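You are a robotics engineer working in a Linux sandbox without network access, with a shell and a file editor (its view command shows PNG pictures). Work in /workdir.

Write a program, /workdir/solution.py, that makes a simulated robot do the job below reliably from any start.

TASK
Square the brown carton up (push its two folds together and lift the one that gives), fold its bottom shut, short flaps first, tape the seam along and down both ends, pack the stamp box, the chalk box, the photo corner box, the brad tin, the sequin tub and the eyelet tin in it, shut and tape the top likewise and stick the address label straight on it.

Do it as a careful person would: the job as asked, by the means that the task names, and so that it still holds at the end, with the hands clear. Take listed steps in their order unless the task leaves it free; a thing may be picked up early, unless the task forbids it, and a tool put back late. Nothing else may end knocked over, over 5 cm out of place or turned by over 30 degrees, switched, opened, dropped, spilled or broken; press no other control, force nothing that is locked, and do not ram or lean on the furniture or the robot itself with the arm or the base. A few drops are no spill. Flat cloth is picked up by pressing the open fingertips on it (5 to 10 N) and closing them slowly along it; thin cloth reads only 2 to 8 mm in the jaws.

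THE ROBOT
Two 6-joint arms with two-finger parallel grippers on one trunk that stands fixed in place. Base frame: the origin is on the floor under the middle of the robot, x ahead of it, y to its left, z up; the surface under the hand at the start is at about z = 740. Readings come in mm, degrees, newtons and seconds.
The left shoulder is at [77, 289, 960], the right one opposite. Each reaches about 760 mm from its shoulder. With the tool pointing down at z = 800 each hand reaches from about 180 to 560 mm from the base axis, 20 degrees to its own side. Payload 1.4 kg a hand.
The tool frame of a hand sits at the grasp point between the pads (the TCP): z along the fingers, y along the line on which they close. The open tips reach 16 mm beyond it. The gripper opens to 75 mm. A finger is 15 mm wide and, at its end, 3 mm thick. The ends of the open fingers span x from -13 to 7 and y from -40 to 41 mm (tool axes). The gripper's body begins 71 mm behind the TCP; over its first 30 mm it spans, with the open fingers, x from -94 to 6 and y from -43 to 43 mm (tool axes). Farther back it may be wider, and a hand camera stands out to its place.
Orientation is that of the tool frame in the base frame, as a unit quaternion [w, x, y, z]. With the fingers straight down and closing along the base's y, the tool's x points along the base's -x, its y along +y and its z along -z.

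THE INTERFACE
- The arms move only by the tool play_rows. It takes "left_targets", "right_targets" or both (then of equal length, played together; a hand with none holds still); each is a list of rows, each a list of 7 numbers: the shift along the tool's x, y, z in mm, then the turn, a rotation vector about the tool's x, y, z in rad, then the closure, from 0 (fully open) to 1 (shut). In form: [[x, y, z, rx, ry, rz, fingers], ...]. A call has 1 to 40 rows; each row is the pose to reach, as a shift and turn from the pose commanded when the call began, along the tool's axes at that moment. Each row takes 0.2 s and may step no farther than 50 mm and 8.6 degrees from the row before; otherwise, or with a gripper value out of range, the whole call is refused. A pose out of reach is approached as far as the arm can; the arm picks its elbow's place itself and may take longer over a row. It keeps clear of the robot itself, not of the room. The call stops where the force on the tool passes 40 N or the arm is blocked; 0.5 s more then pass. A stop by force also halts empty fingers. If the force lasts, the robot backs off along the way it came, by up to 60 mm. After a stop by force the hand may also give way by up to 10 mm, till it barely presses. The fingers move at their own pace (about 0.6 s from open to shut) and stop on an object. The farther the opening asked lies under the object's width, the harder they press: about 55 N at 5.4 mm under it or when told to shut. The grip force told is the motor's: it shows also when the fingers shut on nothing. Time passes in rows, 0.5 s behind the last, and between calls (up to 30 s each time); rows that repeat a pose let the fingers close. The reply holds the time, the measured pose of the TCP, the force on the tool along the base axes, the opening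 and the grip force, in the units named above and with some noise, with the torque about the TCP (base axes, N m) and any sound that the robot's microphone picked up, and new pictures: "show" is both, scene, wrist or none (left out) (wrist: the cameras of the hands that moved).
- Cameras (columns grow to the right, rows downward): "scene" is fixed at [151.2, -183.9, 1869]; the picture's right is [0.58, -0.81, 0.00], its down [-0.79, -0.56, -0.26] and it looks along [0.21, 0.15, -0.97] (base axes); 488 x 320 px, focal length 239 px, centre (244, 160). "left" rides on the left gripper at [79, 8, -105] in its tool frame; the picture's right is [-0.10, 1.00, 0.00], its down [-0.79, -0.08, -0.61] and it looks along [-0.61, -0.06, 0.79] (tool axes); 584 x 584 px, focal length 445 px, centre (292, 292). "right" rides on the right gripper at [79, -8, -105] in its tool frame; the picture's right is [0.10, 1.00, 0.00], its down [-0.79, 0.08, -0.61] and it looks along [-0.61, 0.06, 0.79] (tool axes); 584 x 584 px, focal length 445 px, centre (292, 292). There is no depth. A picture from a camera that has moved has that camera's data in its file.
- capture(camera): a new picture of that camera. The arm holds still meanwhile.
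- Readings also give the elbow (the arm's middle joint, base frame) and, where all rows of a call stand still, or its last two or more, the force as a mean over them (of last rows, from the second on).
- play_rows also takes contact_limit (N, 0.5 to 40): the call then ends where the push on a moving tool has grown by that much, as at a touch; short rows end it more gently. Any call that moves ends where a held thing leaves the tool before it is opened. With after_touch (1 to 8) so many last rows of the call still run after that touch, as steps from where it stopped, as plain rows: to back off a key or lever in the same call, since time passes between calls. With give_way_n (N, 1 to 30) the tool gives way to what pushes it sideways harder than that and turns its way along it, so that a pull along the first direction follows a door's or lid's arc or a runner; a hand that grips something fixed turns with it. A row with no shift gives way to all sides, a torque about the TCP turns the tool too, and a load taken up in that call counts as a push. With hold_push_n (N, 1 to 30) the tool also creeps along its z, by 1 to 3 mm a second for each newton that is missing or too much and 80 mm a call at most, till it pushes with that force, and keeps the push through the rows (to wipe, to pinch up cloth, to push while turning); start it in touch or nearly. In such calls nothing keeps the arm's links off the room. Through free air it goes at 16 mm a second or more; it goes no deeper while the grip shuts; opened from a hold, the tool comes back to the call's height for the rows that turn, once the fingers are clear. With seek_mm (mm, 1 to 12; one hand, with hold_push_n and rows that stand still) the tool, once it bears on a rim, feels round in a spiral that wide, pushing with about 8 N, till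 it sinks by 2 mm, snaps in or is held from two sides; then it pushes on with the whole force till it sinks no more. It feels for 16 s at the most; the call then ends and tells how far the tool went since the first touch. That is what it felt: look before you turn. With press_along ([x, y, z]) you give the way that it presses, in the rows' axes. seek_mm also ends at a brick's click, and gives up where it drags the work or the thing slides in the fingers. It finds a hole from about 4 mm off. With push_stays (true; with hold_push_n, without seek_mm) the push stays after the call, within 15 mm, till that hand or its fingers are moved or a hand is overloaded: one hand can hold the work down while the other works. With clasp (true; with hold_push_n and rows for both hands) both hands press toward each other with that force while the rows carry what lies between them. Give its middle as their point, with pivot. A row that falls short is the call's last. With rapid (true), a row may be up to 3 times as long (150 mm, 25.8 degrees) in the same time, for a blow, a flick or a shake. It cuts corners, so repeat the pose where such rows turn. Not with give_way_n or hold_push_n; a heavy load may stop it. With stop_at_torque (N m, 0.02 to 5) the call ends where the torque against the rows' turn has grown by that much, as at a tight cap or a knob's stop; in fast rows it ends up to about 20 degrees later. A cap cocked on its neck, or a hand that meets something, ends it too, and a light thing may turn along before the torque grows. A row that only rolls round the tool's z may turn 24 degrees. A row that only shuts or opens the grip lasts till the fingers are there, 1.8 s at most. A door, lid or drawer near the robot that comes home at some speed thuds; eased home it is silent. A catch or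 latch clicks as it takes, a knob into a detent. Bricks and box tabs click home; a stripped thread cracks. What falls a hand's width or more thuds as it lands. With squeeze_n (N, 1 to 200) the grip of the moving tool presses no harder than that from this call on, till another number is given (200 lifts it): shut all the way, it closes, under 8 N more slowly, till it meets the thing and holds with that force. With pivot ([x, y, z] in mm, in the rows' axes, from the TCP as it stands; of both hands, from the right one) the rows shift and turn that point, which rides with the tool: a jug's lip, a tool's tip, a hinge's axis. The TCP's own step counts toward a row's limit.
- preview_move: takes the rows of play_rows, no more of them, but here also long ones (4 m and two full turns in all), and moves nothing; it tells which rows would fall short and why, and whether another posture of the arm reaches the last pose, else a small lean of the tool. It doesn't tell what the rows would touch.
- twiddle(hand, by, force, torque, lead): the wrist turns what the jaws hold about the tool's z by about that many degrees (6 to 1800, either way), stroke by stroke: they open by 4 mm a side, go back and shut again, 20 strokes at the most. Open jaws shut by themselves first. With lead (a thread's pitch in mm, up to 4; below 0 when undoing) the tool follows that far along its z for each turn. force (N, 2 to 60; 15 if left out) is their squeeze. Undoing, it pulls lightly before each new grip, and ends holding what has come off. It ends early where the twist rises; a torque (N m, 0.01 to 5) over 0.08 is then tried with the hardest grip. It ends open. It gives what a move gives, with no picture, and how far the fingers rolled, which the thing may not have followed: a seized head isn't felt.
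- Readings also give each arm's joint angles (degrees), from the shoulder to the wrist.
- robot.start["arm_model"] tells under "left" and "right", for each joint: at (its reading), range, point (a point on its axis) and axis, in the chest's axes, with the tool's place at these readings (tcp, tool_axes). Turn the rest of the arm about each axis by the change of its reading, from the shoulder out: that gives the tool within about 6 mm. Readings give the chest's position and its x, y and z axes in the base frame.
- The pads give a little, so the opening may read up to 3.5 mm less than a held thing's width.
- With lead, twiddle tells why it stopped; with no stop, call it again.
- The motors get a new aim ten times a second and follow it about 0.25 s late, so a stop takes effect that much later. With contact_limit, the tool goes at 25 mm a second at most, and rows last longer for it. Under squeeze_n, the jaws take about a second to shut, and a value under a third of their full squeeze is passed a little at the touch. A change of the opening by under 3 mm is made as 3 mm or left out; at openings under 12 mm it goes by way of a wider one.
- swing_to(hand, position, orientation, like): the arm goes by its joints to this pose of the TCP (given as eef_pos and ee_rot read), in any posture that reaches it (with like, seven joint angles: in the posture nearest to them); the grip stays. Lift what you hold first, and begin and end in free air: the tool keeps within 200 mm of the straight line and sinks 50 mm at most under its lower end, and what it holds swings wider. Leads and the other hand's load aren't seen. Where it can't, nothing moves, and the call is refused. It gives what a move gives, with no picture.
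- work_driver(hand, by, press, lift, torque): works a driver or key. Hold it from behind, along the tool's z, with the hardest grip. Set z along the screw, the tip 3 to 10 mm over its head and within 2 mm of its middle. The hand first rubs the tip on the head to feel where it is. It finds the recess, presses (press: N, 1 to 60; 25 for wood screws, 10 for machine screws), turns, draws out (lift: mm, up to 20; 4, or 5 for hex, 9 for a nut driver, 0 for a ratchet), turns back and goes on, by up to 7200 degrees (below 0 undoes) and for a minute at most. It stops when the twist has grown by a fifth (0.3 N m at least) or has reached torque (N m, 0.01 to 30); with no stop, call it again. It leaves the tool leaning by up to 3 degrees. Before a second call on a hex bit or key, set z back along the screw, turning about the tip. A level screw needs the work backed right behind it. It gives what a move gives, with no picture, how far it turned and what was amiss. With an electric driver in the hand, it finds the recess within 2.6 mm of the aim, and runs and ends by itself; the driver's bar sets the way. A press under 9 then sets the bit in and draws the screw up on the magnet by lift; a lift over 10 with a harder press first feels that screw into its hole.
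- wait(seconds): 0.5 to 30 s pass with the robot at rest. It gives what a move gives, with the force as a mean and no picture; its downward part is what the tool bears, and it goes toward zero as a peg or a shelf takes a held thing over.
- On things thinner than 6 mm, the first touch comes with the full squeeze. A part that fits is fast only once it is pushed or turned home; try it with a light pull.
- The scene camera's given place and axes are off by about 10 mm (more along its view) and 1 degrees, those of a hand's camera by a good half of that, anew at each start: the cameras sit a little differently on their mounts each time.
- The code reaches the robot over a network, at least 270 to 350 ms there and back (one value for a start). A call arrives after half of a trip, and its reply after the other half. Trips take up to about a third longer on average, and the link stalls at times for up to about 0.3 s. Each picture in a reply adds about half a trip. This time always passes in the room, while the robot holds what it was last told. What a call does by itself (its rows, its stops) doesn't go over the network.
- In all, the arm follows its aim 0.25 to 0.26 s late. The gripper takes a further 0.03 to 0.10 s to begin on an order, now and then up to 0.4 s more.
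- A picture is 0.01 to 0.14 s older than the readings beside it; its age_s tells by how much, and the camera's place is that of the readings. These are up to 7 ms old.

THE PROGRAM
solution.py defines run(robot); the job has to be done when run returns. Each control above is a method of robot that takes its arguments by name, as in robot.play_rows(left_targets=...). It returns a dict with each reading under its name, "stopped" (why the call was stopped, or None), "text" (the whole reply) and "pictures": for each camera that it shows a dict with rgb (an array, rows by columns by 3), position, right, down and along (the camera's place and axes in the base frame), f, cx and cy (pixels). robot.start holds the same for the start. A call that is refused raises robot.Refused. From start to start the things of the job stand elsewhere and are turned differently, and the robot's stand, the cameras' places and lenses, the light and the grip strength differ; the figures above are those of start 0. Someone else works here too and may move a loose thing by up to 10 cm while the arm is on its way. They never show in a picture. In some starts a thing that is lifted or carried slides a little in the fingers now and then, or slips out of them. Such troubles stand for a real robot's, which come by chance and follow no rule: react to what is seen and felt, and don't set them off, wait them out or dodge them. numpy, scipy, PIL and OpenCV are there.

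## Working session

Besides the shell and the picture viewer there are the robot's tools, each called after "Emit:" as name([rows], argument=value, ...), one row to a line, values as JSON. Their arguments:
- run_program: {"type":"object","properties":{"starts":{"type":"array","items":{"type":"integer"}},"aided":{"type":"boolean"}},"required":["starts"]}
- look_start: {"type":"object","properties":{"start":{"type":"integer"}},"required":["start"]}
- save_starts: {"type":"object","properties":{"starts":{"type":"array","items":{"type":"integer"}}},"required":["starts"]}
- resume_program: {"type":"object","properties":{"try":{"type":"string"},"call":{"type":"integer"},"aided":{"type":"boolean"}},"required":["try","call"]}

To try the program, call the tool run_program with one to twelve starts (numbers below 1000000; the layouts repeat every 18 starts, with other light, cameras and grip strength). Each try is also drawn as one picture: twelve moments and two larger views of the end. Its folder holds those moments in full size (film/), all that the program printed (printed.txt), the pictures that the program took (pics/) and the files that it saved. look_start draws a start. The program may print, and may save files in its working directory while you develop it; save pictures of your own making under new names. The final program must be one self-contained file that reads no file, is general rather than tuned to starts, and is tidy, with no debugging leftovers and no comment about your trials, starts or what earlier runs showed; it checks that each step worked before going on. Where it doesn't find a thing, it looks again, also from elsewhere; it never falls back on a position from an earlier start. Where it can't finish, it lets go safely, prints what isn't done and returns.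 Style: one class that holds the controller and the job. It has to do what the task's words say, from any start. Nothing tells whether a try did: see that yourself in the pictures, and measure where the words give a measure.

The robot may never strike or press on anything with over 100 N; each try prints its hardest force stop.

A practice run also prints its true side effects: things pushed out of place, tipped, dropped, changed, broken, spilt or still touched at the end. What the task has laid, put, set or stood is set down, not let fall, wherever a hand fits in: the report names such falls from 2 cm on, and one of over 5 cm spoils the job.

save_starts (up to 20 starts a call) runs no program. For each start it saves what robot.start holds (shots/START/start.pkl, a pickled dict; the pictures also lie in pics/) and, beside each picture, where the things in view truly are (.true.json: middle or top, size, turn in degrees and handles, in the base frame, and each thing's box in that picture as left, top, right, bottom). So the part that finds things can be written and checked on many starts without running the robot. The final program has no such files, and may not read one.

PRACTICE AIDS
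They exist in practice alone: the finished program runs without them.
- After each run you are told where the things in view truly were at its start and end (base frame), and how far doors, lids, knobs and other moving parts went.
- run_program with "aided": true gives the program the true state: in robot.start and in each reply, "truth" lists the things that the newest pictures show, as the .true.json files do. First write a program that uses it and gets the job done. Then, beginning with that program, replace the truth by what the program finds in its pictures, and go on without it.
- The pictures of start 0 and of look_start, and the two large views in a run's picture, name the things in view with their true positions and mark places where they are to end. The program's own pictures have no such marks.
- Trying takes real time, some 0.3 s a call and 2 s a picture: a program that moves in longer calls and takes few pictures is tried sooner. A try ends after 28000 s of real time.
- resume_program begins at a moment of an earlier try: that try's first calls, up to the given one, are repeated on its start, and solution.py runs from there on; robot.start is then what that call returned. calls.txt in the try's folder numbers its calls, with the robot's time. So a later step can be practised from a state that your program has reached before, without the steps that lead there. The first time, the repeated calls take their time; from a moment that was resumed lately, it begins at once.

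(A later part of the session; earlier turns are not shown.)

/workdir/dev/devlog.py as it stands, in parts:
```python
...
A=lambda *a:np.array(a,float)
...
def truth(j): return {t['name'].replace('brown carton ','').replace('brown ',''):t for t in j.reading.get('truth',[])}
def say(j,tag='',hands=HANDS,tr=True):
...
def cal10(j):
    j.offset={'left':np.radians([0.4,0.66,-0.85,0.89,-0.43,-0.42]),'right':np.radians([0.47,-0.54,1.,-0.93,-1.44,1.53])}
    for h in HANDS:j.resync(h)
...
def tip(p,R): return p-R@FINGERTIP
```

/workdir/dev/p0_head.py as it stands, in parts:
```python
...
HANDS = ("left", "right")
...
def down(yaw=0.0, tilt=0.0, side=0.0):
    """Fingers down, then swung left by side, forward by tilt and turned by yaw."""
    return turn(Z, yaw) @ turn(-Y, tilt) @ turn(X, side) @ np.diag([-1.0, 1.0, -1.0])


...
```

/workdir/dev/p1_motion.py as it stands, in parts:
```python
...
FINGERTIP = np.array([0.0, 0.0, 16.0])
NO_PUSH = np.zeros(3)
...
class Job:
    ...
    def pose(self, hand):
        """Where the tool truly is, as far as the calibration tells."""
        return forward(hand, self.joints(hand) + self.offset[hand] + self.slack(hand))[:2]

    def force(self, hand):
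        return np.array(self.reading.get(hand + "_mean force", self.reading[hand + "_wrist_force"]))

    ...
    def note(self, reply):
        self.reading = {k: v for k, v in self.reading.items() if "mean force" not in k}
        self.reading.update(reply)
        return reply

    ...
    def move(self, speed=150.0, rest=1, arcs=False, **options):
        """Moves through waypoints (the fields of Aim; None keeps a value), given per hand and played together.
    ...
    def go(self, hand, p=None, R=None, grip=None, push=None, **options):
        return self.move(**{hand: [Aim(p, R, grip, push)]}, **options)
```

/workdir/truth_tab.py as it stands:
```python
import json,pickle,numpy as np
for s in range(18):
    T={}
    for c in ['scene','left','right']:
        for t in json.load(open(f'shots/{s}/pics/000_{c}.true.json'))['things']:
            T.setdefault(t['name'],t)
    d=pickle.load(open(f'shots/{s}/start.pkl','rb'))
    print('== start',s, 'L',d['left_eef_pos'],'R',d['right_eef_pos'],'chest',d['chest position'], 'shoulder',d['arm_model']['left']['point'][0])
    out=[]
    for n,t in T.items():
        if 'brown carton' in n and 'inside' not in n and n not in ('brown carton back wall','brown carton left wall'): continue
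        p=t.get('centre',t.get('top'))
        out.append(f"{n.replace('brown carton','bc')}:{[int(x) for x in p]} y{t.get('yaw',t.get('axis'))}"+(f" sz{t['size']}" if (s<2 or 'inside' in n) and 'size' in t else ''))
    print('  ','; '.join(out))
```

```bash
cd /workdir; cat dev/devlog.py dev/e4.py dev/mk.sh; cat dev/tile.py; cat runs/011_start10/calls.txt | head -30
```

```text
import pickle, time, traceback
np.set_printoptions(precision=1,suppress=True,linewidth=170)
A=lambda *a:np.array(a,float)
class Logged:
    "dev only: records calls"
    def __init__(s,robot):
        s.r=robot;s.start=robot.start;s.Refused=robot.Refused;s.log=[('start',{},robot.start)];s.n=0
    def __getattr__(s,name):
        f=getattr(s.r,name)
        def call(**kw):
            r=f(**kw);s.n+=1;s.log.append((name,kw,r))
            ex=[l for l in r['text'].split('\n') if not l.startswith(('time','left_','right_','chest','left joints','right joints','pictures'))]
            if ex and name!='capture':print('  TEXT',s.n,' | '.join(ex)[:200])
            return r
        return call
    def save(s,extra=None):
        pickle.dump(dict(log=s.log,extra=extra),open('log.pkl','wb'))
def truth(j): return {t['name'].replace('brown carton ','').replace('brown ',''):t for t in j.reading.get('truth',[])}
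def say(j,tag='',hands=HANDS,tr=True):
    o=f"[{j.robot.n} {tag}] t={j.reading['time']:.0f}"
    for h in hands:
        p,R=j.pose(h);cp,cR=j.aim[h][:2]
        o+=f" | {h[0]} p{p.round()} e{p-cp} er{angle_between(R,cR):.1f} F{j.force(h).round()} w{j.width(h):.0f}"
    T=truth(j)
    if tr and T:
        ab=lambda n:''.join(w[0] for w in n.replace('bottom','B').replace('top','T').replace('wall','W').replace(' flap','').split())
        o+='\n      '+' '.join(f"{ab(n)}:{t['now']:.0f}" for n,t in sorted(T.items()) if 'now' in t)
        if 'carton' in T:t=T['carton'];o+=f" carton{t['centre']} y{t['yaw']} t{t['tilt']}"
    print(o)
def run(robot):
    robot=Logged(robot);j=Job(robot)
    if robot.start['time']>0:
        for h in HANDS:
            w=j.width(h);j.aim[h]=j.aim[h]._replace(grip=1. if robot.start[h+'_grasp_force']>3 or w<2 else (0. if w>74 else 1-w/75))
    try: experiment(j)
    except Exception: print(traceback.format_exc()[-900:])
    robot.save(getattr(j,'extra',None))
def cal10(j):
    j.offset={'left':np.radians([0.4,0.66,-0.85,0.89,-0.43,-0.42]),'right':np.radians([0.47,-0.54,1.,-0.93,-1.44,1.53])}
    for h in HANDS:j.resync(h)
def walls(j):
    T=truth(j);o=[]
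    for n in('left wall','right wall','back wall'):
        if n in T:o.append(f"{n[0]}{T[n]['now']} z{T[n]['centre'][2]}")
    return ' '.join(o)
def tip(p,R): return p-R@FINGERTIP
def experiment(j):
    cal10(j)
    x=425;yl=230;yh=10
    for sl,sr in [(-12,12),(-18,5)]:
      RL=down(0,0,sl);RR=down(0,0,sr)
      j.move(left=[(tip(A(x,yl+10,830),RL),RL,1)],right=[(tip(A(x,-165,830),RR),RR,1)],arcs=True)
      j.move(left=[(tip(A(x,yl+6,741),RL),RL,1)],right=[(tip(A(x,-158,742),RR),RR,1)],speed=80)
      F=20
      j.move(left=[(tip(A(x,yl+2,741),RL),RL,1,A(0,-F,-4))],right=[(tip(A(x,-152,742),RR),RR,1,A(0,F,0))],speed=40,rest=3,show='scene');say(j,str(F))
      for dz in [6,14,25,40]:
        j.move(right=[(tip(A(x,-152+dz*dz/600,742+dz),RR),RR,1,A(0,F,1-F*dz/380))],speed=20,rest=3,show='scene');say(j,str(dz))
      if truth(j)['left wall']['now']>5: return
      j.move(right=[(tip(A(x,-152,743),RR),RR,1,A(0,3,0)),(tip(A(x,-160,745),RR),RR,1,NO_PUSH)],left=[(None,None,None,A(0,-3,-3)),(tip(A(x,yl+8,745),RL),RL,1,NO_PUSH)],speed=40)
    # slot
    y0=truth(j)['left wall']['pivot'][1];RL=down(0,0,6);RR=down(0,0,25);fp=A(0,-38.5,16)
    j.go('left',tip(A(x,yl+8,830),RL))
    j.contact['left']=fp
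    j.move(left=[(A(362,y0+10,800)-RL@fp,RL,0),(A(362,y0+10,754)-RL@fp,RL,0,A(0,0,-2))],right=[(tip(A(x,-158,742),RR),RR,1)],speed=80,show='both');say(j)
    j.move(left=[(A(362,y0-2,748)-RL@fp,RL,0,A(0,0,-3)),(A(362,y0-1,745)-RL@fp,RL,0,A(0,0,-12))],speed=20,show='both');say(j)
    for dz in [0,8,16,24,32]:
        j.move(right=[(tip(A(x,y0-220+dz*dz/320,742+dz),RR),RR,1,A(0,5,0 if dz==0 else 2))],speed=20,rest=3,show='both');say(j,str(dz))
    j.go('left',j.aim['left'].p+[0,0,60],push=NO_PUSH,show='scene',speed=60);say(j)
#!/bin/bash
cd /workdir/dev; cat "$@" > /workdir/solution.py; python3 -m py_compile /workdir/solution.py
import sys,cv2,numpy as np
# tile.py out cols scale files...  (wrist pictures are turned upright)
out,cols,sc=sys.argv[1],int(sys.argv[2]),float(sys.argv[3]);ims=[]
for f in sys.argv[4:]:
    im=cv2.imread(f)
    if ('left' in f or 'right' in f) and im.shape[0]==584: im=im[::-1,::-1].copy()
    im=cv2.resize(im,None,fx=sc,fy=sc,interpolation=cv2.INTER_CUBIC if sc>1 else cv2.INTER_AREA)
    cv2.putText(im,f.split('/')[-1][:-4],(3,14),0,0.5,(0,0,255),1);ims.append(im)
H=max(i.shape[0] for i in ims);W=max(i.shape[1] for i in ims)
ims=[cv2.copyMakeBorder(i,0,H-i.shape[0],0,W-i.shape[1],0) for i in ims]
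while len(ims)%cols:ims.append(np.zeros_like(ims[0]))
cv2.imwrite(out,np.vstack([np.hstack(ims[i:i+cols]) for i in range(0,len(ims),cols)]))
1 2.4 s play_rows
2 4.7 s play_rows
3 7.6 s play_rows
4 9.6 s play_rows
5 11.9 s play_rows
6 14.1 s play_rows
7 16.6 s play_rows
8 19.4 s play_rows
9 21.1 s play_rows
10 23.4 s play_rows
11 26.4 s play_rows
12 28.6 s play_rows
13 30.9 s play_rows
14 33.2 s play_rows
15 35.7 s play_rows
```

View /workdir/start0/pics/000_scene.png

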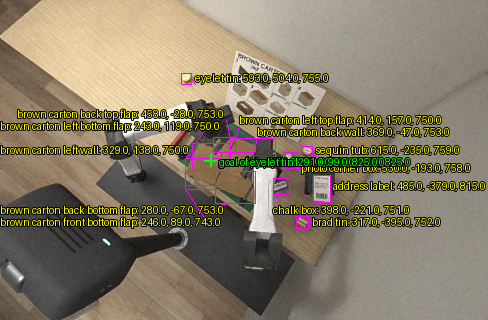

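```bash
cd /workdir; ls runs/011_start10 runs/011_start10/film runs/011_start10/pics; python3 truth_tab.py | cut -c1-260; python3 -c "
import pickle
d=pickle.load(open('runs/011_start10/log.pkl','rb'))
for t in d['log'][-1][2]['truth']:print(t)
"
```

```text
runs/011_start10:
calls.txt
film
film.png
log.pkl
pics
printed.txt
solution.py

runs/011_start10/film:
00_0s.png
01_8s.png
02_10s.png
03_12s.png
04_14s.png
05_17s.png
06_26s.png
07_29s.png
08_31s.png
09_33s.png
10_36s.png
11_36s.png

runs/011_start10/pics:
000_left.json
000_left.png
000_right.json
000_right.png
000_scene.json
000_scene.png
003_scene.json
003_scene.png
004_scene.json
004_scene.png
005_scene.json
005_scene.png
006_scene.json
006_scene.png
007_scene.json
007_scene.png
012_scene.json
012_scene.png
013_scene.json
013_scene.png
014_scene.json
014_scene.png
015_scene.json
015_scene.png
016_scene.json
016_scene.png
== start 0 L [315.3, 107.9, 982.9] R [305.4, -134.4, 954.1] chest [-0.1, -0.0, 960.0] shoulder [60.0, 300.0, -40.9]
   stamp box:[253, -226, 755] y-111.0 sz[78.0, 46.0, 30.0]; bc inside:[291, 99, 825] y-78.0 sz[208.0, 148.0]; chalk box:[398, -221, 751] y-35.0 sz[72.0, 50.0, 22.0]; photo corner box:[530, -193, 758] y-120.0 sz[62.0, 40.0, 34.0]; brad tin:[317, -395, 752] y94.
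== start 1 L [273.4, 25.6, 956.1] R [338.8, -302.3, 953.3] chest [0.1, -0.0, 960.0] shoulder [60.0, 300.0, -40.9]
   stamp box:[219, -313, 755] y95.0 sz[78.0, 46.0, 30.0]; bc inside:[280, 70, 825] y-90.0 sz[208.0, 148.0]; chalk box:[358, -280, 751] y-110.0 sz[72.0, 50.0, 22.0]; photo corner box:[498, -302, 757] y98.0 sz[62.0, 40.0, 34.0]; brad tin:[348, -384, 752] y-78.0 
== start 2 L [274.9, 27.0, 955.8] R [306.9, -247.9, 1023.0] chest [-0.0, 0.1, 960.0] shoulder [60.0, 300.0, -40.9]
   bc inside:[269, 35, 825] y-100.0 sz[208.0, 148.0]; chalk box:[492, -150, 752] y15.0; photo corner box:[266, -284, 757] y-134.0; brad tin:[214, -496, 752] y18.0; sequin tub:[471, -332, 759] y52.0; eyelet tin:[498, 423, 755] y-52.0; address label:[412, -466, 
== start 3 L [272.0, 37.6, 983.3] R [344.4, -257.8, 954.0] chest [0.0, 0.1, 960.0] shoulder [60.0, 300.0, -40.9]
   stamp box:[389, -346, 755] y-177.0; bc inside:[250, 106, 825] y-80.0 sz[208.0, 148.0]; chalk box:[588, -211, 751] y-75.0; photo corner box:[292, -281, 757] y-161.0; brad tin:[242, -440, 752] y110.0; sequin tub:[332, -457, 759] y123.0; eyelet tin:[638, 382, 
== start 4 L [310.5, 126.4, 996.0] R [312.3, -115.5, 954.9] chest [0.2, -0.0, 960.0] shoulder [60.0, 300.0, -40.9]
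   stamp box:[368, -372, 755] y-114.0; bc inside:[386, 121, 825] y-91.0 sz[208.0, 148.0]; chalk box:[536, -197, 751] y-91.0; photo corner box:[649, 14, 758] y-108.0; brad tin:[497, -379, 752] y-57.0; sequin tub:[464, -174, 759] y63.0; eyelet tin:[569, 547, 755
== start 5 L [289.2, 413.5, 951.5] R [222.3, -502.5, 951.1] chest [0.0, -0.1, 959.9] shoulder [60.0, 300.0, -40.9]
   stamp box:[375, -326, 755] y76.0; bc inside:[342, 30, 825] y-101.0 sz[208.0, 148.0]; chalk box:[336, -433, 751] y-77.0; photo corner box:[589, 1, 758] y-76.0; brad tin:[458, -380, 752] y-150.0; sequin tub:[598, -255, 760] y132.0; eyelet tin:[671, 257, 755] 
== start 6 L [258.5, 92.6, 994.9] R [321.5, -233.0, 980.6] chest [-0.1, 0.1, 960.0] shoulder [60.0, 300.0, -40.9]
   stamp box:[370, -229, 755] y179.0; bc inside:[366, 109, 825] y-80.0 sz[208.0, 148.0]; chalk box:[332, -416, 751] y-32.0; photo corner box:[531, -206, 758] y-72.0; brad tin:[527, -468, 752] y127.0; sequin tub:[438, -360, 759] y22.0; eyelet tin:[667, 333, 755
== start 7 L [306.4, 129.0, 1001.8] R [312.9, -112.7, 955.1] chest [-0.1, 0.1, 960.0] shoulder [60.0, 300.0, -40.9]
   stamp box:[370, -193, 755] y-103.0; bc inside:[424, 126, 825] y-74.0 sz[208.0, 148.0]; chalk box:[536, -210, 751] y43.0; photo corner box:[683, -207, 757] y166.0; brad tin:[350, -332, 752] y-103.0; sequin tub:[492, -299, 759] y-82.0; eyelet tin:[712, 353, 7
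== start 8 L [309.4, 117.5, 954.4] R [322.4, -232.4, 1003.8] chest [-0.1, -0.1, 959.8] shoulder [60.0, 300.0, -40.9]
   stamp box:[333, -220, 755] y-19.0; bc inside:[457, 100, 825] y-106.0 sz[208.0, 148.0]; chalk box:[406, -310, 751] y7.0; photo corner box:[498, -488, 757] y-173.0; brad tin:[406, -416, 752] y-1.0; sequin tub:[533, -311, 759] y54.0; eyelet tin:[691, 493, 755]
== start 9 L [268.7, 37.7, 955.3] R [320.3, -234.9, 993.4] chest [-0.2, 0.1, 960.1] shoulder [60.0, 300.0, -40.9]
   stamp box:[277, -289, 755] y-93.0; bc inside:[310, 31, 825] y-52.0 sz[208.0, 148.0]; chalk box:[353, -326, 751] y-87.0; photo corner box:[440, -252, 758] y46.0; brad tin:[441, -333, 752] y94.0; sequin tub:[425, -429, 759] y6.0; eyelet tin:[541, 438, 755] y1
== start 10 L [312.5, 124.8, 953.7] R [299.2, -144.1, 1004.1] chest [0.2, 0.1, 960.1] shoulder [60.0, 300.0, -40.9]
   stamp box:[292, -210, 756] y-115.0; bc inside:[380, 120, 825] y-90.0 sz[208.0, 148.0]; chalk box:[455, -221, 752] y52.0; photo corner box:[447, -447, 757] y-46.0; brad tin:[598, -246, 752] y-57.0; sequin tub:[318, -399, 759] y-71.0; eyelet tin:[584, 459, 75
== start 11 L [275.8, 17.7, 981.6] R [285.9, -274.6, 1023.0] chest [-0.1, 0.1, 959.8] shoulder [60.0, 300.0, -40.9]
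   stamp box:[255, -267, 756] y-34.0; bc inside:[401, 47, 825] y-90.0 sz[208.0, 148.0]; chalk box:[400, -475, 751] y-94.0; photo corner box:[284, -368, 757] y-89.0; brad tin:[267, -501, 752] y26.0; sequin tub:[385, -295, 759] y-32.0; eyelet tin:[542, 408, 755]
== start 12 L [314.0, 114.3, 954.4] R [307.6, -122.0, 977.1] chest [0.0, -0.0, 960.1] shoulder [60.0, 300.0, -40.9]
   stamp box:[353, -275, 755] y127.0; bc inside:[491, 105, 825] y-117.0 sz[208.0, 148.0]; chalk box:[351, -366, 751] y-7.0; photo corner box:[447, -244, 757] y-142.0; brad tin:[480, -356, 752] y-13.0; sequin tub:[553, -240, 759] y161.0; eyelet tin:[670, 567, 7
== start 13 L [352.3, 180.3, 954.3] R [250.6, -102.4, 1012.1] chest [0.2, 0.2, 960.1] shoulder [60.0, 300.0, -40.9]
   stamp box:[331, -165, 756] y-69.0; bc inside:[380, 170, 825] y-90.0 sz[208.0, 148.0]; chalk box:[490, -179, 751] y-44.0; photo corner box:[358, -383, 757] y-137.0; brad tin:[370, -288, 752] y91.0; sequin tub:[595, -206, 759] y71.0; eyelet tin:[623, 488, 755
== start 14 L [307.3, 139.6, 954.1] R [290.1, -164.4, 1022.7] chest [0.0, 0.1, 960.0] shoulder [60.0, 300.0, -40.9]
   stamp box:[444, -289, 755] y-103.0; bc inside:[446, 130, 825] y-101.0 sz[208.0, 148.0]; chalk box:[474, -189, 752] y-35.0; photo corner box:[580, -195, 758] y-158.0; sequin tub:[525, -338, 759] y179.0; eyelet tin:[693, 461, 755] y10.0; address label:[610, -
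== start 15 L [274.1, 30.1, 956.1] R [295.1, -264.1, 953.1] chest [0.0, 0.2, 960.1] shoulder [60.0, 300.0, -40.9]
   stamp box:[415, -396, 755] y-94.0; bc inside:[429, 29, 825] y-79.0 sz[208.0, 148.0]; chalk box:[637, -282, 751] y91.0; photo corner box:[495, -282, 757] y-118.0; brad tin:[481, -530, 752] y-146.0; sequin tub:[560, -465, 759] y-102.0; eyelet tin:[629, 436, 7
== start 16 L [267.9, 61.9, 954.7] R [230.9, -489.5, 951.9] chest [0.1, 0.0, 960.0] shoulder [60.0, 300.0, -40.9]
   stamp box:[303, -273, 755] y-13.0; bc inside:[398, 67, 825] y-98.0 sz[208.0, 148.0]; chalk box:[409, -263, 752] y91.0; photo corner box:[631, -279, 757] y-57.0; brad tin:[383, -420, 752] y-87.0; sequin tub:[600, -182, 760] y-162.0; eyelet tin:[598, 393, 755
== start 17 L [265.7, 52.2, 956.3] R [313.0, -245.0, 1008.9] chest [-0.1, -0.0, 960.0] shoulder [60.0, 300.0, -40.9]
   stamp box:[215, -266, 755] y18.0; bc inside:[280, 70, 825] y-90.0 sz[208.0, 148.0]; chalk box:[278, -507, 751] y-77.0; photo corner box:[487, 21, 758] y83.0; brad tin:[326, -375, 752] y-107.0; sequin tub:[413, -235, 760] y-68.0; eyelet tin:[517, 445, 755] y
{'name': 'brown carton', 'centre': [425.0, 112.0, 743.0], 'size': [220.0, 101.0, 4.0], 'yaw': -89.0, 'tilt': 0, 'foot_top_z': [741.0, 745.0]}
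{'name': 'stamp box', 'centre': [292.0, -210.0, 756.0], 'size': [78.0, 46.0, 30.0], 'yaw': -115.0, 'tilt': 1, 'foot_top_z': [740.0, 772.0]}
{'name': 'brown carton inside', 'top': [381.0, 111.0, 825.0], 'size': [208.0, 148.0], 'yaw': -89.0}
{'name': 'chalk box', 'centre': [455.0, -221.0, 752.0], 'size': [72.0, 50.0, 22.0], 'yaw': 52.0, 'tilt': 1, 'foot_top_z': [740.0, 764.0]}
{'name': 'photo corner box', 'centre': [447.0, -447.0, 757.0], 'size': [62.0, 40.0, 34.0], 'yaw': -46.0, 'tilt': 0, 'foot_top_z': [740.0, 774.0]}
{'name': 'brad tin', 'centre': [598.0, -246.0, 752.0], 'size': [52.0, 52.0, 24.0], 'yaw': -57.0, 'tilt': 0, 'foot_top_z': [740.0, 764.0]}
{'name': 'eyelet tin', 'centre': [584.0, 459.0, 755.0], 'size': [48.0, 48.0, 30.0], 'yaw': -74.0, 'tilt': 0, 'foot_top_z': [740.0, 770.0]}
{'name': 'address label', 'centre': [545.0, -358.0, 815.0], 'size': [76.0, 114.0, 0.0], 'yaw': -90.0, 'tilt': 0, 'foot_top_z': [814.0, 816.0]}
{'name': 'brown carton left wall', 'centre': [425.0, 145.0, 768.0], 'moves': 'turns', 'axis': [-1.0, -0.01, 0.0], 'pivot': [426.0, 68.0, 788.0], 'now': 15.4, 'shut_open': [90.0, 0.0]}
{'name': 'red tape gun', 'centre': [448.0, 323.0, 769.0], 'size': [307.0, 125.0, 58.0], 'yaw': 0.0, 'tilt': 0, 'foot_top_z': [740.0, 798.0], 'handles': [[355.0, 305.0, 769.0]]}
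{'name': 'brown carton back wall', 'centre': [428.0, -42.0, 789.0], 'moves': 'turns', 'axis': [-1.0, -0.01, 0.0], 'pivot': [429.0, -152.0, 788.0], 'now': 164.7, 'shut_open': [90.0, 0.0]}
{'name': 'brown carton right bottom flap', 'centre': [341.0, -77.0, 764.0], 'handles': [[308.0, -53.0, 758.0]], 'moves': 'turns', 'axis': [-0.01, 0.96, -0.26], 'pivot': [381.0, -76.0, 764.0], 'now': -0.0, 'shut_open': [90.0, 0.0]}
{'name': 'brown carton left bottom flap', 'centre': [337.0, 144.0, 768.0], 'handles': [[306.0, 119.0, 775.0]], 'moves': 'turns', 'axis': [0.01, -0.96, 0.27], 'pivot': [378.0, 145.0, 768.0], 'now': 0.0, 'shut_open': [90.0, 0.0]}
{'name': 'brown carton left top flap', 'centre': [512.0, 146.0, 768.0], 'handles': [[545.0, 147.0, 768.0]], 'moves': 'turns', 'axis': [-0.01, 0.96, -0.27], 'pivot': [472.0, 146.0, 768.0], 'now': 0.0, 'shut_open': [90.0, 0.0]}
{'name': 'brown carton back bottom flap', 'centre': [336.0, -44.0, 789.0], 'handles': [[304.0, -80.0, 789.0]], 'moves': 'turns', 'axis': [0.01, -1.0, 0.0], 'pivot': [377.0, -43.0, 789.0], 'now': 0.0, 'shut_open': [90.0, 0.0]}
{'name': 'brown carton front bottom flap', 'centre': [334.0, 111.0, 743.0], 'handles': [[301.0, 146.0, 743.0]], 'moves': 'turns', 'axis': [-0.01, 1.0, 0.0], 'pivot': [375.0, 111.0, 743.0], 'now': 0.0, 'shut_open': [90.0, 0.0]}
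```

View /workdir/runs/011_start10/film/11_36s.png

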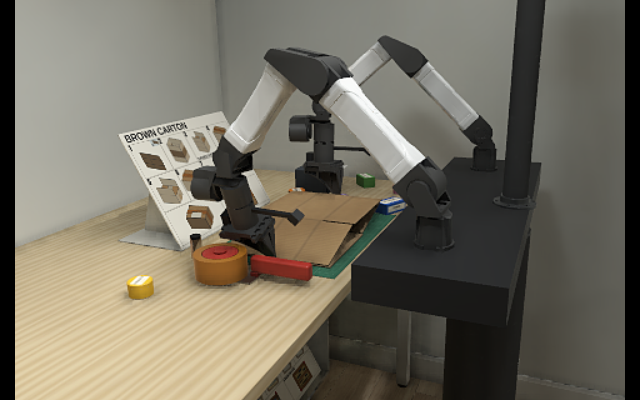

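```bash
cd /workdir; cat runs/011_start10/printed.txt; ls v pics start0 start0/pics
```

```text
[3 20] t=8 | l p[422. 222. 757.] e[ -3.4 -13.8   0.3] er2.9 F[-3. 19.  8.] w0 | r p[ 421. -155.  759.] e[-4.5  0.1  0.9] er1.6 F[ -7. -24.   4.] w0
      bB:0 bW:178 fB:0 fT:0 lB:0 lT:0 lW:2 carton[424.0, 112.0, 743.0] y-90.0 t0
[4 6] t=10 | l p[422. 222. 757.] e[ -3.4 -13.7   0.3] er2.9 F[-3. 19.  8.] w0 | r p[ 421. -155.  759.] e[-4.  -0.  -4.8] er1.5 F[ -0. -22.  -4.] w0
      bB:0 bW:178 fB:0 fT:0 lB:0 lT:0 lW:2 carton[424.0, 112.0, 743.0] y-90.0 t0
[5 14] t=12 | l p[422. 222. 757.] e[ -3.3 -13.6   0.3] er2.9 F[-2. 19.  8.] w0 | r p[ 422. -155.  766.] e[-3.3  0.1 -5.7] er1.7 F[ -1. -22.  -5.] w0
      bB:0 bW:178 fB:0 fT:0 lB:0 lT:0 lW:2 carton[424.0, 112.0, 745.0] y-90.0 t1
[6 25] t=14 | l p[422. 222. 757.] e[ -3.3 -13.4   0.2] er2.9 F[-2. 20.  8.] w0 | r p[ 422. -155.  778.] e[-3.4 -0.2 -4.4] er1.5 F[ -0. -22.  -4.] w0
      bB:0 bW:178 fB:0 fT:0 lB:0 lT:0 lW:2 carton[424.0, 112.0, 749.0] y-90.0 t3
[7 40] t=17 | l p[422. 222. 757.] e[ -3.2 -13.    0.2] er2.9 F[-2. 20.  8.] w0 | r p[ 423. -153.  793.] e[-2.  -0.4 -4.3] er1.5 F[ -0. -23.  -4.] w0
      bB:0 bW:178 fB:0 fT:0 lB:0 lT:0 lW:2 carton[425.0, 113.0, 753.0] y-89.0 t5
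[11 20] t=26 | l p[422. 223. 757.] e[ -2.7 -13.8   0.8] er3.0 F[ 4. 20.  8.] w0 | r p[ 421. -154.  758.] e[-4.  -0.5  0.1] er1.2 F[-11. -25.   3.] w0
      bB:0 bT:0 bW:178 fB:0 lB:0 lT:0 lW:2 carton[425.0, 112.0, 743.0] y-90.0 t0
[12 6] t=29 | l p[422. 223. 757.] e[ -2.7 -13.7   0.7] er3.1 F[ 4. 20.  8.] w0 | r p[ 422. -154.  760.] e[-2.6 -0.5 -3.7] er1.1 F[ -4. -23.  -3.] w0
      bB:0 bT:0 bW:177 fB:0 lB:0 lT:0 lW:3 carton[425.0, 112.0, 743.0] y-89.0 t0
[13 14] t=31 | l p[422. 223. 757.] e[ -2.8 -13.7   0.7] er3.1 F[ 3. 19.  8.] w0 | r p[ 423. -153.  769.] e[-1.8 -0.1 -3.1] er1.0 F[ -1. -22.  -4.] w0
      bB:0 bW:174 fB:0 lB:0 lT:0 lW:6 rB:-0 carton[425.0, 112.0, 743.0] y-89.0 t0
[14 25] t=33 | l p[422. 223. 757.] e[ -2.8 -13.6   0.7] er3.1 F[ 2. 19.  8.] w0 | r p[ 423. -152.  781.] e[-1.8  0.7 -2.1] er0.9 F[ -1. -21.  -3.] w0
      bB:0 bW:170 fB:0 lB:0 lT:0 lW:10 rB:-0 carton[425.0, 112.0, 743.0] y-89.0 t0
[15 40] t=36 | l p[422. 223. 757.] e[ -2.8 -13.6   0.6] er3.1 F[ 2. 19.  7.] w0 | r p[ 424. -149.  795.] e[-0.7  2.  -3.3] er1.0 F[ -1. -21.  -2.] w0
      bB:0 bW:165 fB:0 lB:0 lT:0 lW:15 rB:-0 carton[425.0, 112.0, 743.0] y-89.0 t0
pics:

start0:
pics

start0/pics:
000_left.json
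000_left.png
000_right.json
000_right.png
000_scene.json
000_scene.png

v:
a.png
scenes0.png
scenes1.png
```

```bash
cd /workdir/dev; cat > e5.py <<'EOF'
def experiment(j):
    cal10(j)
    x=425;yl=230;yh=10
    RL=down(0,0,-18);RR=down(0,0,5)
    j.move(left=[(tip(A(x,yl+10,830),RL),RL,1)],right=[(tip(A(x,-165,830),RR),RR,1)],arcs=True)
    j.move(left=[(tip(A(x,yl+6,741),RL),RL,1)],right=[(tip(A(x,-158,742),RR),RR,1)],speed=80)
    F=20
    j.move(left=[(tip(A(x,yl+2,741),RL),RL,1,A(0,-F,-4))],right=[(tip(A(x,-152,742),RR),RR,1,A(0,F,0))],speed=40,rest=3);say(j,str(F))
    def rp(th,s,F):
        R=down(0,0,s);t=np.radians(th)
        return (tip(A(x,yh-2-162*np.cos(t),741+160*np.sin(t)-th/9),R),R,1,A(0,F,0))
    j.move(right=[rp(5,5,20),rp(10,5,18),rp(15,5,15)],speed=25,rest=2,show='scene');say(j,'15')
    j.move(right=[rp(22,10,10),rp(30,15,8)],left=[(None,None,None,A(0,-8,-3))],speed=30,rest=2,show='scene');say(j,'30')
    j.move(right=[rp(38,20,5),rp(45,25,4)],left=[(None,None,None,A(0,-4,-3))],speed=30,rest=2,show='scene');say(j,'45')
    j.move(right=[rp(52,30,2),rp(60,35,2)],left=[(None,None,None,A(0,-2,-3))],speed=30,rest=2,show='scene');say(j,'60')
    j.move(right=[rp(68,35,2),rp(75,35,2)],speed=30,rest=2,show='scene');say(j,'75')
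    j.move(right=[rp(60,35,0),rp(45,25,0),rp(30,15,0)],speed=60,rest=2,show='scene');say(j,'back')
    j.note(j.robot.wait(seconds=10));j.go('right',show='scene');say(j,'wait')
EOF
./mk.sh p0_head.py p1_motion.py devlog.py e5.py
```

```text
(no output)
```

Emit:
run_program(starts=[10], aided=true)

```text
start 10: the program ran to its end; ended at 39 s after 11 calls; force stops 0; side effects: swap carton right is still touched; swap carton left is still touched; picture: runs/012_start10/film.png
truly, at the start (base frame, mm): brown carton middle [425.0, 120.0, 743.0], turned -90.0 degrees; stamp box middle [292.0, -210.0, 756.0], turned -115.0 degrees; brown carton inside top [380.0, 120.0, 825.0], turned -90.0 degrees; chalk box middle [455.0, -221.0, 752.0], turned 52.0 degrees; photo corner box middle [447.0, -447.0, 757.0], turned -46.0 degrees; brad tin middle [598.0, -246.0, 752.0], turned -57.0 degrees; sequin tub middle [318.0, -399.0, 759.0], turned -71.0 degrees; eyelet tin middle [584.0, 459.0, 755.0], turned -74.0 degrees; address label middle [545.0, -358.0, 815.0], turned -90.0 degrees; brown carton left bottom flap middle [338.0, 150.0, 750.0], turned to 0.0 degrees (shut 90.0, open 0.0); brown carton front bottom flap middle [334.0, 120.0, 743.0], turned to 0.0 degrees (shut 90.0, open 0.0); brown carton left wall middle [425.0, 150.0, 750.0], turned to 2.0 degrees (shut 90.0, open 0.0); brown carton back bottom flap middle [334.0, -40.0, 753.0], turned to 0.0 degrees (shut 90.0, open 0.0); brown carton back wall middle [425.0, -40.0, 753.0], turned to 178.0 degrees (shut 90.0, open 0.0); brown carton left top flap middle [512.0, 150.0, 750.0], turned to 0.0 degrees (shut 90.0, open 0.0); brown carton front top flap middle [516.0, 120.0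, 743.0], turned to 0.0 degrees (shut 90.0, open 0.0)
truly, at the end (base frame, mm): brown carton middle [423.0, 122.0, 764.0], turned -91.0 degrees; stamp box middle [292.0, -210.0, 756.0], turned -115.0 degrees; brown carton inside top [379.0, 138.0, 844.0], turned -91.0 degrees; chalk box middle [455.0, -221.0, 752.0], turned 52.0 degrees; photo corner box middle [447.0, -447.0, 757.0], turned -46.0 degrees; brad tin middle [598.0, -246.0, 752.0], turned -57.0 degrees; eyelet tin middle [584.0, 459.0, 755.0], turned -74.0 degrees; brown carton left wall middle [424.0, 153.0, 765.0], turned to 2.1 degrees (shut 90.0, open 0.0); brown carton right wall middle [421.0, -64.0, 802.0], turned to 2.1 degrees (shut 90.0, open 0.0); red tape gun middle [448.0, 323.0, 769.0], turned 0.0 degrees; brown carton back wall middle [422.0, -33.0, 803.0], turned to 177.9 degrees (shut 90.0, open 0.0); brown carton left bottom flap middle [336.0, 154.0, 765.0], turned to 0.0 degrees (shut 90.0, open 0.0); brown carton right bottom flap middle [334.0, -63.0, 802.0], turned to -0.0 degrees (shut 90.0, open 0.0); brown carton left top flap middle [511.0, 152.0, 765.0], turned to 0.0 degrees (shut 90.0, open 0.0); brown carton front bottom flap middle [332.0, 124.0, 764.0], turned to 0.0 degrees (shut 90.0, open 0.0); brown carton back bottom flap middle [330.0, -32.0, 803.0], turned to 0.0 degrees (shut 90.0, open 0.0)
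truly, parts that move: brown carton left bottom flap turns from 90 (shut) to 0 (open) degrees: 0 at the start, 0 to 0 on the way, 0 at the end; brown carton front bottom flap turns from 90 (shut) to 0 (open) degrees: 0 at the start, 0 to 0 on the way, 0 at the end; brown carton left wall turns from 90 (shut) to 0 (open) degrees: 2 at the start, 2 to 2.1 on the way, 2.1 at the end; brown carton back bottom flap turns from 90 (shut) to 0 (open) degrees: 0 at the start, 0 to 0 on the way, 0 at the end; brown carton back wall turns from 90 (shut) to 0 (open) degrees: 178 at the start, 177.9 to 178 on the way, 177.9 at the end; brown carton left top flap turns from 90 (shut) to 0 (open) degrees: 0 at the start, 0 to 0 on the way, 0 at the end; brown carton front top flap turns from 90 (shut) to 0 (open) degrees: 0 at the start, 0 to 0 on the way, 0 at the end; brown carton back top flap turns from 90 (shut) to 0 (open) degrees: 0 at the start, 0 to 0 on the way, 0 at the end
[3 20] t=8 | l p[423. 223. 758.] e[ -2.5 -14.    1.9] er3.2 F[-0. 19.  8.] w0 | r p[ 422. -154.  758.] e[-2.8 -0.9  0.2] er1.2 F[-10. -26.   3.] w0
      bB:0 bW:178 fB:0 lB:0 lT:0 lW:2 carton[425.0, 112.0, 743.0] y-90.0 t0
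[4 15] t=11 | l p[422. 223. 758.] e[ -2.6 -13.8   1.8] er3.2 F[-0. 19.  8.] w0 | r p[ 426. -154.  795.] e[ 1.2 -3.7 -1.7] er0.8 F[ -0. -18.  -3.] w0
      bB:0 bT:0 bW:178 fB:0 lB:0 lT:0 lW:2 carton[426.0, 112.0, 754.0] y-89.0 t6
[5 30] t=14 | l p[422. 227. 757.] e[-2.5 -9.8  0.9] er2.5 F[-0.  9.  7.] w0 | r p[ 427. -149.  830.] e[  1.5 -12.8  -2.8] er2.9 F[ 6. -8. -1.] w0
      bB:0 bW:178 fB:0 fT:0 lB:0 lT:0 lW:2 carton[426.0, 114.0, 764.0] y-89.0 t11
[6 45] t=17 | l p[423. 233. 755.] e[-2.4 -3.6 -0.9] er0.9 F[0. 5. 7.] w0 | r p[ 428. -139.  857.] e[  3.  -25.8  -6.4] er5.6 F[ 0. -9. -2.] w0
      bB:0 bT:0 bW:178 fB:0 fT:0 lB:0 lT:0 lW:2 carton[427.0, 121.0, 772.0] y-89.0 t15
[7 60] t=20 | l p[422. 235. 755.] e[-2.5 -1.6 -0.9] er0.6 F[0. 4. 8.] w0 | r p[ 431. -133.  875.] e[  5.8 -51.  -11.4] er12.1 F[  8. -14.   4.] w0
      bB:0 bT:0 bW:178 fB:0 fT:0 lB:0 lT:0 lW:2 carton[428.0, 124.0, 777.0] y-88.0 t18
[8 75] t=23 | l p[423. 237. 756.] e[-1.9  0.1 -0.5] er0.5 F[1. 5. 8.] w0 | r p[ 440. -122.  890.] e[ 14.7 -79.3 -10.4] er15.5 F[ -9. -25.   6.] w0
      bB:0 bW:178 fB:0 fT:0 lB:0 lT:0 lW:2 carton[431.0, 127.0, 782.0] y-87.0 t21
[9 back] t=27 | l p[423. 237. 756.] e[-2.2  0.  -0.7] er0.7 F[1. 5. 8.] w0 | r p[ 419. -145.  829.] e[-6.5 -8.3 -3.6] er2.3 F[ 1. -2.  2.] w0
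      bB:0 bW:178 fB:0 fT:0 lB:0 lT:0 lW:2 carton[424.0, 123.0, 764.0] y-90.0 t11
[11 wait] t=39 | l p[423. 237. 756.] e[-2.2  0.  -0.7] er0.7 F[1. 4. 7.] w0 | r p[ 418. -145.  828.] e[-7.5 -8.5 -5.3] er2.7 F[ 0. -2.  2.] w0
      bB:0 bW:178 fB:0 fT:0 lB:0 lT:0 lW:2 carton[423.0, 122.0, 764.0] y-91.0 t11
```

```bash
cd /workdir/dev; cat > e6.py <<'EOF'
def experiment(j):
    cal10(j)
    x=425;yl=230
    RL=down(0,0,-18);RR=down(0,0,5)
    j.move(left=[(tip(A(x,yl+10,830),RL),RL,1)],right=[(tip(A(x,-165,830),RR),RR,1)],arcs=True)
    j.move(left=[(tip(A(x,yl+6,741),RL),RL,1)],right=[(tip(A(x,-158,742),RR),RR,1)],speed=80)
    j.move(right=[(tip(A(x,-260,742),RR),RR,1)],speed=60)
    j.move(left=[(tip(A(x,yl-45,741),RL),RL,1)],speed=60,show='scene');say(j)
    def trial(sl,sr,F,hl,hr):
        c=truth(j)['carton'];yl=c['centre'][1]+110;x=c['centre'][0]
        RL=down(0,0,sl);RR=down(0,0,sr);dy=np.clip(185-yl,-10,10)
        j.move(left=[(tip(A(x,yl+12,760),RL),RL,1,NO_PUSH),(tip(A(x,yl+8,741+hl),RL),RL,1)],right=[(tip(A(x,yl-395,760),RR),RR,1,NO_PUSH),(tip(A(x,yl-390,741+hr),RR),RR,1)],speed=80)
        yl+=dy
        j.move(left=[(tip(A(x,yl+3,741+hl),RL),RL,1,A(0,0,-4*(hl==0))),(tip(A(x,yl+2,741+hl),RL),RL,1,A(0,-F,-4*(hl==0)))],right=[(tip(A(x,yl-383,741+hr),RR),RR,1),(tip(A(x,yl-382,741+hr),RR),RR,1,A(0,F,0))],speed=40,rest=2)
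        zl=(j.pose('left')[0]+j.pose('left')[1]@FINGERTIP)[2];zr=(j.pose('right')[0]+j.pose('right')[1]@FINGERTIP)[2]
        al,ar=[np.degrees(np.arcsin(j.pose(h)[1][1,2])) for h in HANDS]
        j.move(right=[(tip(A(x,yl-382,741+hr+22),RR),RR,1,A(0,F,0))],speed=20,rest=2,show='scene')
        T=truth(j);th=[T[n]['now'] for n in('left wall','right wall') if n in T]+[180-T['back wall']['now']]
        print(f"sl{sl} sr{sr} F{F} hl{hl} hr{hr}: z {zl:.1f} {zr:.1f} a {al:.0f} {ar:.0f} F {j.force('left')[1]:.0f} {j.force('right')[1]:.0f} th {th[0]} tilt {T['carton']['tilt']} yaw {T['carton']['yaw']}",end=' ')
        j.move(left=[(None,None,None,A(0,-5,-2)),(tip(A(x,yl+8,745),RL),RL,1,NO_PUSH)],right=[(tip(A(x,yl-382,743),RR),RR,1,A(0,5,0)),(tip(A(x,yl-390,745),RR),RR,1,NO_PUSH)],speed=60,show='scene')
        T=truth(j);print('rest',180-T['back wall']['now'])
    for sl in(-10,-18,-24,-32):
        for sr,hr in((-5,1),(5,1),(13,1),(20,1),(30,8)):
            trial(sl,sr,22,0,hr)
EOF
./mk.sh p0_head.py p1_motion.py devlog.py e6.py
```

```text
(no output)
```

Emit:
run_program(starts=[10], aided=true)

```text
start 10: the program ran to its end; ended at 236 s after 84 calls; force stops 0; side effects: swap carton back bottom is still touched; swap label feed is still touched; picture: runs/013_start10/film.png
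truly, at the start (base frame, mm): brown carton middle [425.0, 120.0, 743.0], turned -90.0 degrees; stamp box middle [292.0, -210.0, 756.0], turned -115.0 degrees; brown carton inside top [380.0, 120.0, 825.0], turned -90.0 degrees; chalk box middle [455.0, -221.0, 752.0], turned 52.0 degrees; photo corner box middle [447.0, -447.0, 757.0], turned -46.0 degrees; brad tin middle [598.0, -246.0, 752.0], turned -57.0 degrees; sequin tub middle [318.0, -399.0, 759.0], turned -71.0 degrees; eyelet tin middle [584.0, 459.0, 755.0], turned -74.0 degrees; address label middle [545.0, -358.0, 815.0], turned -90.0 degrees; brown carton left bottom flap middle [338.0, 150.0, 750.0], turned to 0.0 degrees (shut 90.0, open 0.0); brown carton front bottom flap middle [334.0, 120.0, 743.0], turned to 0.0 degrees (shut 90.0, open 0.0); brown carton left wall middle [425.0, 150.0, 750.0], turned to 2.0 degrees (shut 90.0, open 0.0); brown carton back bottom flap middle [334.0, -40.0, 753.0], turned to 0.0 degrees (shut 90.0, open 0.0); brown carton back wall middle [425.0, -40.0, 753.0], turned to 178.0 degrees (shut 90.0, open 0.0); brown carton left top flap middle [512.0, 150.0, 750.0], turned to 0.0 degrees (shut 90.0, open 0.0); brown carton front top flap middle [516.0, 120.0, 743.0], turned to 0.0 degrees (shut 90.0, open 0.0)
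truly, at the end (base frame, mm): brown carton middle [438.0, -26.0, 748.0], turned -66.0 degrees; brown carton inside top [399.0, -47.0, 829.0], turned -66.0 degrees; chalk box middle [455.0, -351.0, 751.0], turned 45.0 degrees; photo corner box middle [447.0, -447.0, 757.0], turned -46.0 degrees; brad tin middle [621.0, -264.0, 752.0], turned -68.0 degrees; eyelet tin middle [584.0, 459.0, 755.0], turned -74.0 degrees; address label middle [554.0, -400.0, 815.0], turned -51.0 degrees; brown carton right bottom flap middle [436.0, -235.0, 743.0], turned to 0.1 degrees (shut 90.0, open 0.0); brown carton back bottom flap middle [421.0, -209.0, 751.0], turned to 0.3 degrees (shut 90.0, open 0.0); brown carton back wall middle [504.0, -172.0, 751.0], turned to 178.0 degrees (shut 90.0, open 0.0); brown carton left top flap middle [506.0, 37.0, 756.0], turned to -0.2 degrees (shut 90.0, open 0.0); brown carton left wall middle [426.0, 2.0, 756.0], turned to 2.0 degrees (shut 90.0, open 0.0); brown carton front top flap middle [522.0, 12.0, 748.0], turned to 0.5 degrees (shut 90.0, open 0.0); red tape gun middle [448.0, 323.0, 769.0], turned 0.0 degrees; brown carton front bottom flap middle [355.0, -63.0, 748.0], turned to 0.7 degrees (shut 90.0, open 0.0); label feeder middle [571.0, -360.0, 777.0], turned -88.0 degrees
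truly, parts that move: brown carton left bottom flap turns from 90 (shut) to 0 (open) degrees: 0 at the start, -0.4 to 0 on the way, -0.3 at the end; brown carton front bottom flap turns from 90 (shut) to 0 (open) degrees: 0 at the start, 0 to 0.8 on the way, 0.7 at the end; brown carton left wall turns from 90 (shut) to 0 (open) degrees: 2 at the start, 2 to 12 on the way, 2 at the end; brown carton back bottom flap turns from 90 (shut) to 0 (open) degrees: 0 at the start, -0.5 to 0.3 on the way, 0.3 at the end; brown carton back wall turns from 90 (shut) to 0 (open) degrees: 178 at the start, 168 to 178 on the way, 178 at the end; brown carton left top flap turns from 90 (shut) to 0 (open) degrees: 0 at the start, -0.2 to 0 on the way, -0.2 at the end; brown carton front top flap turns from 90 (shut) to 0 (open) degrees: 0 at the start, 0 to 0.6 on the way, 0.5 at the end; brown carton back top flap turns from 90 (shut) to 0 (open) degrees: 0 at the start, -6.6 to 0.1 on the way, -0.8 at the end
[4 ] t=10 | l p[422. 193. 756.] e[-3.   2.9 -0.1] er1.0 F[-9.  2.  4.] w0 | r p[ 421. -256.  755.] e[-3.7  5.7 -2.7] er2.3 F[ 8.  0. -3.] w0
      bW:178 fB:0 fT:0 lB:0 lT:0 lW:2 carton[425.0, 77.0, 743.0] y-91.0 t0
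sl-10 sr-5 F22 hl0 hr1: z 741.4 743.1 a -10 -3 F 24 -19 th 2.0 tilt 2 yaw -91.0 rest 2.0
sl-10 sr5 F22 hl0 hr1: z 741.2 742.4 a -9 9 F 24 -19 th 2.0 tilt 3 yaw -91.0 rest 2.0
sl-10 sr13 F22 hl0 hr1: z 741.2 743.6 a -9 17 F 24 -18 th 2.0 tilt 3 yaw -91.0 rest 2.0
sl-10 sr20 F22 hl0 hr1: z 741.1 745.6 a -9 25 F 24 -18 th 2.0 tilt 3 yaw -91.0 rest 2.0
sl-10 sr30 F22 hl0 hr8: z 741.5 753.5 a -9 34 F 1 1 th 2.0 tilt 0 yaw -94.0 rest 2.0
sl-18 sr-5 F22 hl0 hr1: z 742.6 742.6 a -20 -4 F 20 -20 th 2.0 tilt 0 yaw -91.0 rest 2.0
sl-18 sr5 F22 hl0 hr1: z 742.4 741.4 a -20 6 F 18 -22 th 10.9 tilt 0 yaw -91.0 rest 2.0
sl-18 sr13 F22 hl0 hr1: z 742.5 744.6 a -21 14 F 20 -22 th 2.0 tilt 3 yaw -91.0 rest 2.0
sl-18 sr20 F22 hl0 hr1: z 742.3 751.6 a -21 21 F 18 -22 th 7.0 tilt 0 yaw -91.0 rest 2.0
sl-18 sr30 F22 hl0 hr8: z 756.4 798.0 a -30 50 F 10 -1 th 2.0 tilt 3 yaw -89.0 rest 2.0
sl-24 sr-5 F22 hl0 hr1: z 743.1 739.2 a -25 -4 F 19 -22 th 11.4 tilt 0 yaw -87.0 rest 2.0
sl-24 sr5 F22 hl0 hr1: z 742.9 744.2 a -26 6 F 19 -21 th 9.2 tilt 0 yaw -88.0 rest 2.0
sl-24 sr13 F22 hl0 hr1: z 742.6 740.4 a -26 14 F 20 -22 th 2.0 tilt 4 yaw -88.0 rest 2.0
sl-24 sr20 F22 hl0 hr1: z 755.3 782.5 a -35 41 F 11 -1 th 2.0 tilt 3 yaw -85.0 rest 2.0
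sl-24 sr30 F22 hl0 hr8: z 743.4 746.0 a -25 31 F 19 -22 th 2.0 tilt 4 yaw -85.0 rest 2.0
sl-32 sr-5 F22 hl0 hr1: z 742.8 739.3 a -33 -4 F 19 -21 th 11.5 tilt 0 yaw -85.0 rest 2.0
sl-32 sr5 F22 hl0 hr1: z 742.6 739.7 a -34 5 F 18 -22 th 12.0 tilt 0 yaw -86.0 rest 2.0
sl-32 sr13 F22 hl0 hr1: z 742.5 740.4 a -34 14 F 19 -22 th 12.0 tilt 0 yaw -83.0 rest 4.099999999999994
sl-32 sr20 F22 hl0 hr1: z 742.9 753.1 a -34 21 F 20 -21 th 6.8 tilt 0 yaw -85.0 rest 3.5
sl-32 sr30 F22 hl0 hr8: z 769.6 799.3 a -48 50 F 2 -0 th 2.0 tilt 0 yaw -71.0 rest 2.0
```

```bash
cd /workdir/dev; cat > e5.py <<'EOF'
def experiment(j):
    cal10(j)
    x=425;yl=230;yh=10
    RL=down(0,0,-18);RR=down(0,0,0)
    j.move(left=[(tip(A(x,yl+10,830),RL),RL,1)],right=[(tip(A(x,-165,830),RR),RR,1)],arcs=True)
    j.move(left=[(tip(A(x,yl+6,741),RL),RL,1)],right=[(tip(A(x,-160,741),RR),RR,1)],speed=80)
    yl-=18;yh-=18;RL=down(0,0,-30)
    j.move(left=[(tip(A(x,yl+3,741),RL),RL,1)],right=[(tip(A(x,yh-164,741),RR),RR,1)],speed=40)
    F=21
    j.move(left=[(tip(A(x,yl+2,741),RL),RL,1,A(0,-F,-4))],right=[(tip(A(x,yh-162,742),RR),RR,1,A(0,F,0))],speed=40,rest=3);say(j,str(F))
    def rp(th,s,F):
        R=down(0,0,s);t=np.radians(th)
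        return (tip(A(x,yh-2-162*np.cos(t),741+160*np.sin(t)-th/9),R),R,1,A(0,F,0))
    j.move(right=[rp(5,0,21),rp(10,0,18),rp(15,5,15)],speed=25,rest=2,show='scene');say(j,'15')
    if truth(j)['back wall']['now']>172:return
    j.move(right=[rp(22,10,10),rp(30,15,8)],left=[(None,None,None,A(0,-8,-3))],speed=30,rest=2,show='scene');say(j,'30')
    j.move(right=[rp(38,20,5),rp(45,25,4)],left=[(None,None,None,A(0,-4,-3))],speed=30,rest=2,show='scene');say(j,'45')
    j.move(right=[rp(52,30,2),rp(60,35,2)],left=[(None,None,None,A(0,-2,-3))],speed=30,rest=2,show='scene');say(j,'60')
    j.move(right=[rp(68,35,2),rp(75,35,2)],speed=30,rest=2,show='scene');say(j,'75')
    j.move(right=[rp(82,40,2),rp(90,40,2)],speed=30,rest=2,show='scene');say(j,'90')
    R=down(0,0,40)
    j.move(right=[(tip(A(x,-120,880),R),R,1,NO_PUSH)],speed=60,rest=2,show='scene');say(j,'back')
    j.note(j.robot.wait(seconds=10));j.go('right',show='scene');say(j,'wait')
EOF
./mk.sh p0_head.py p1_motion.py devlog.py e5.py
```

```text
(no output)
```

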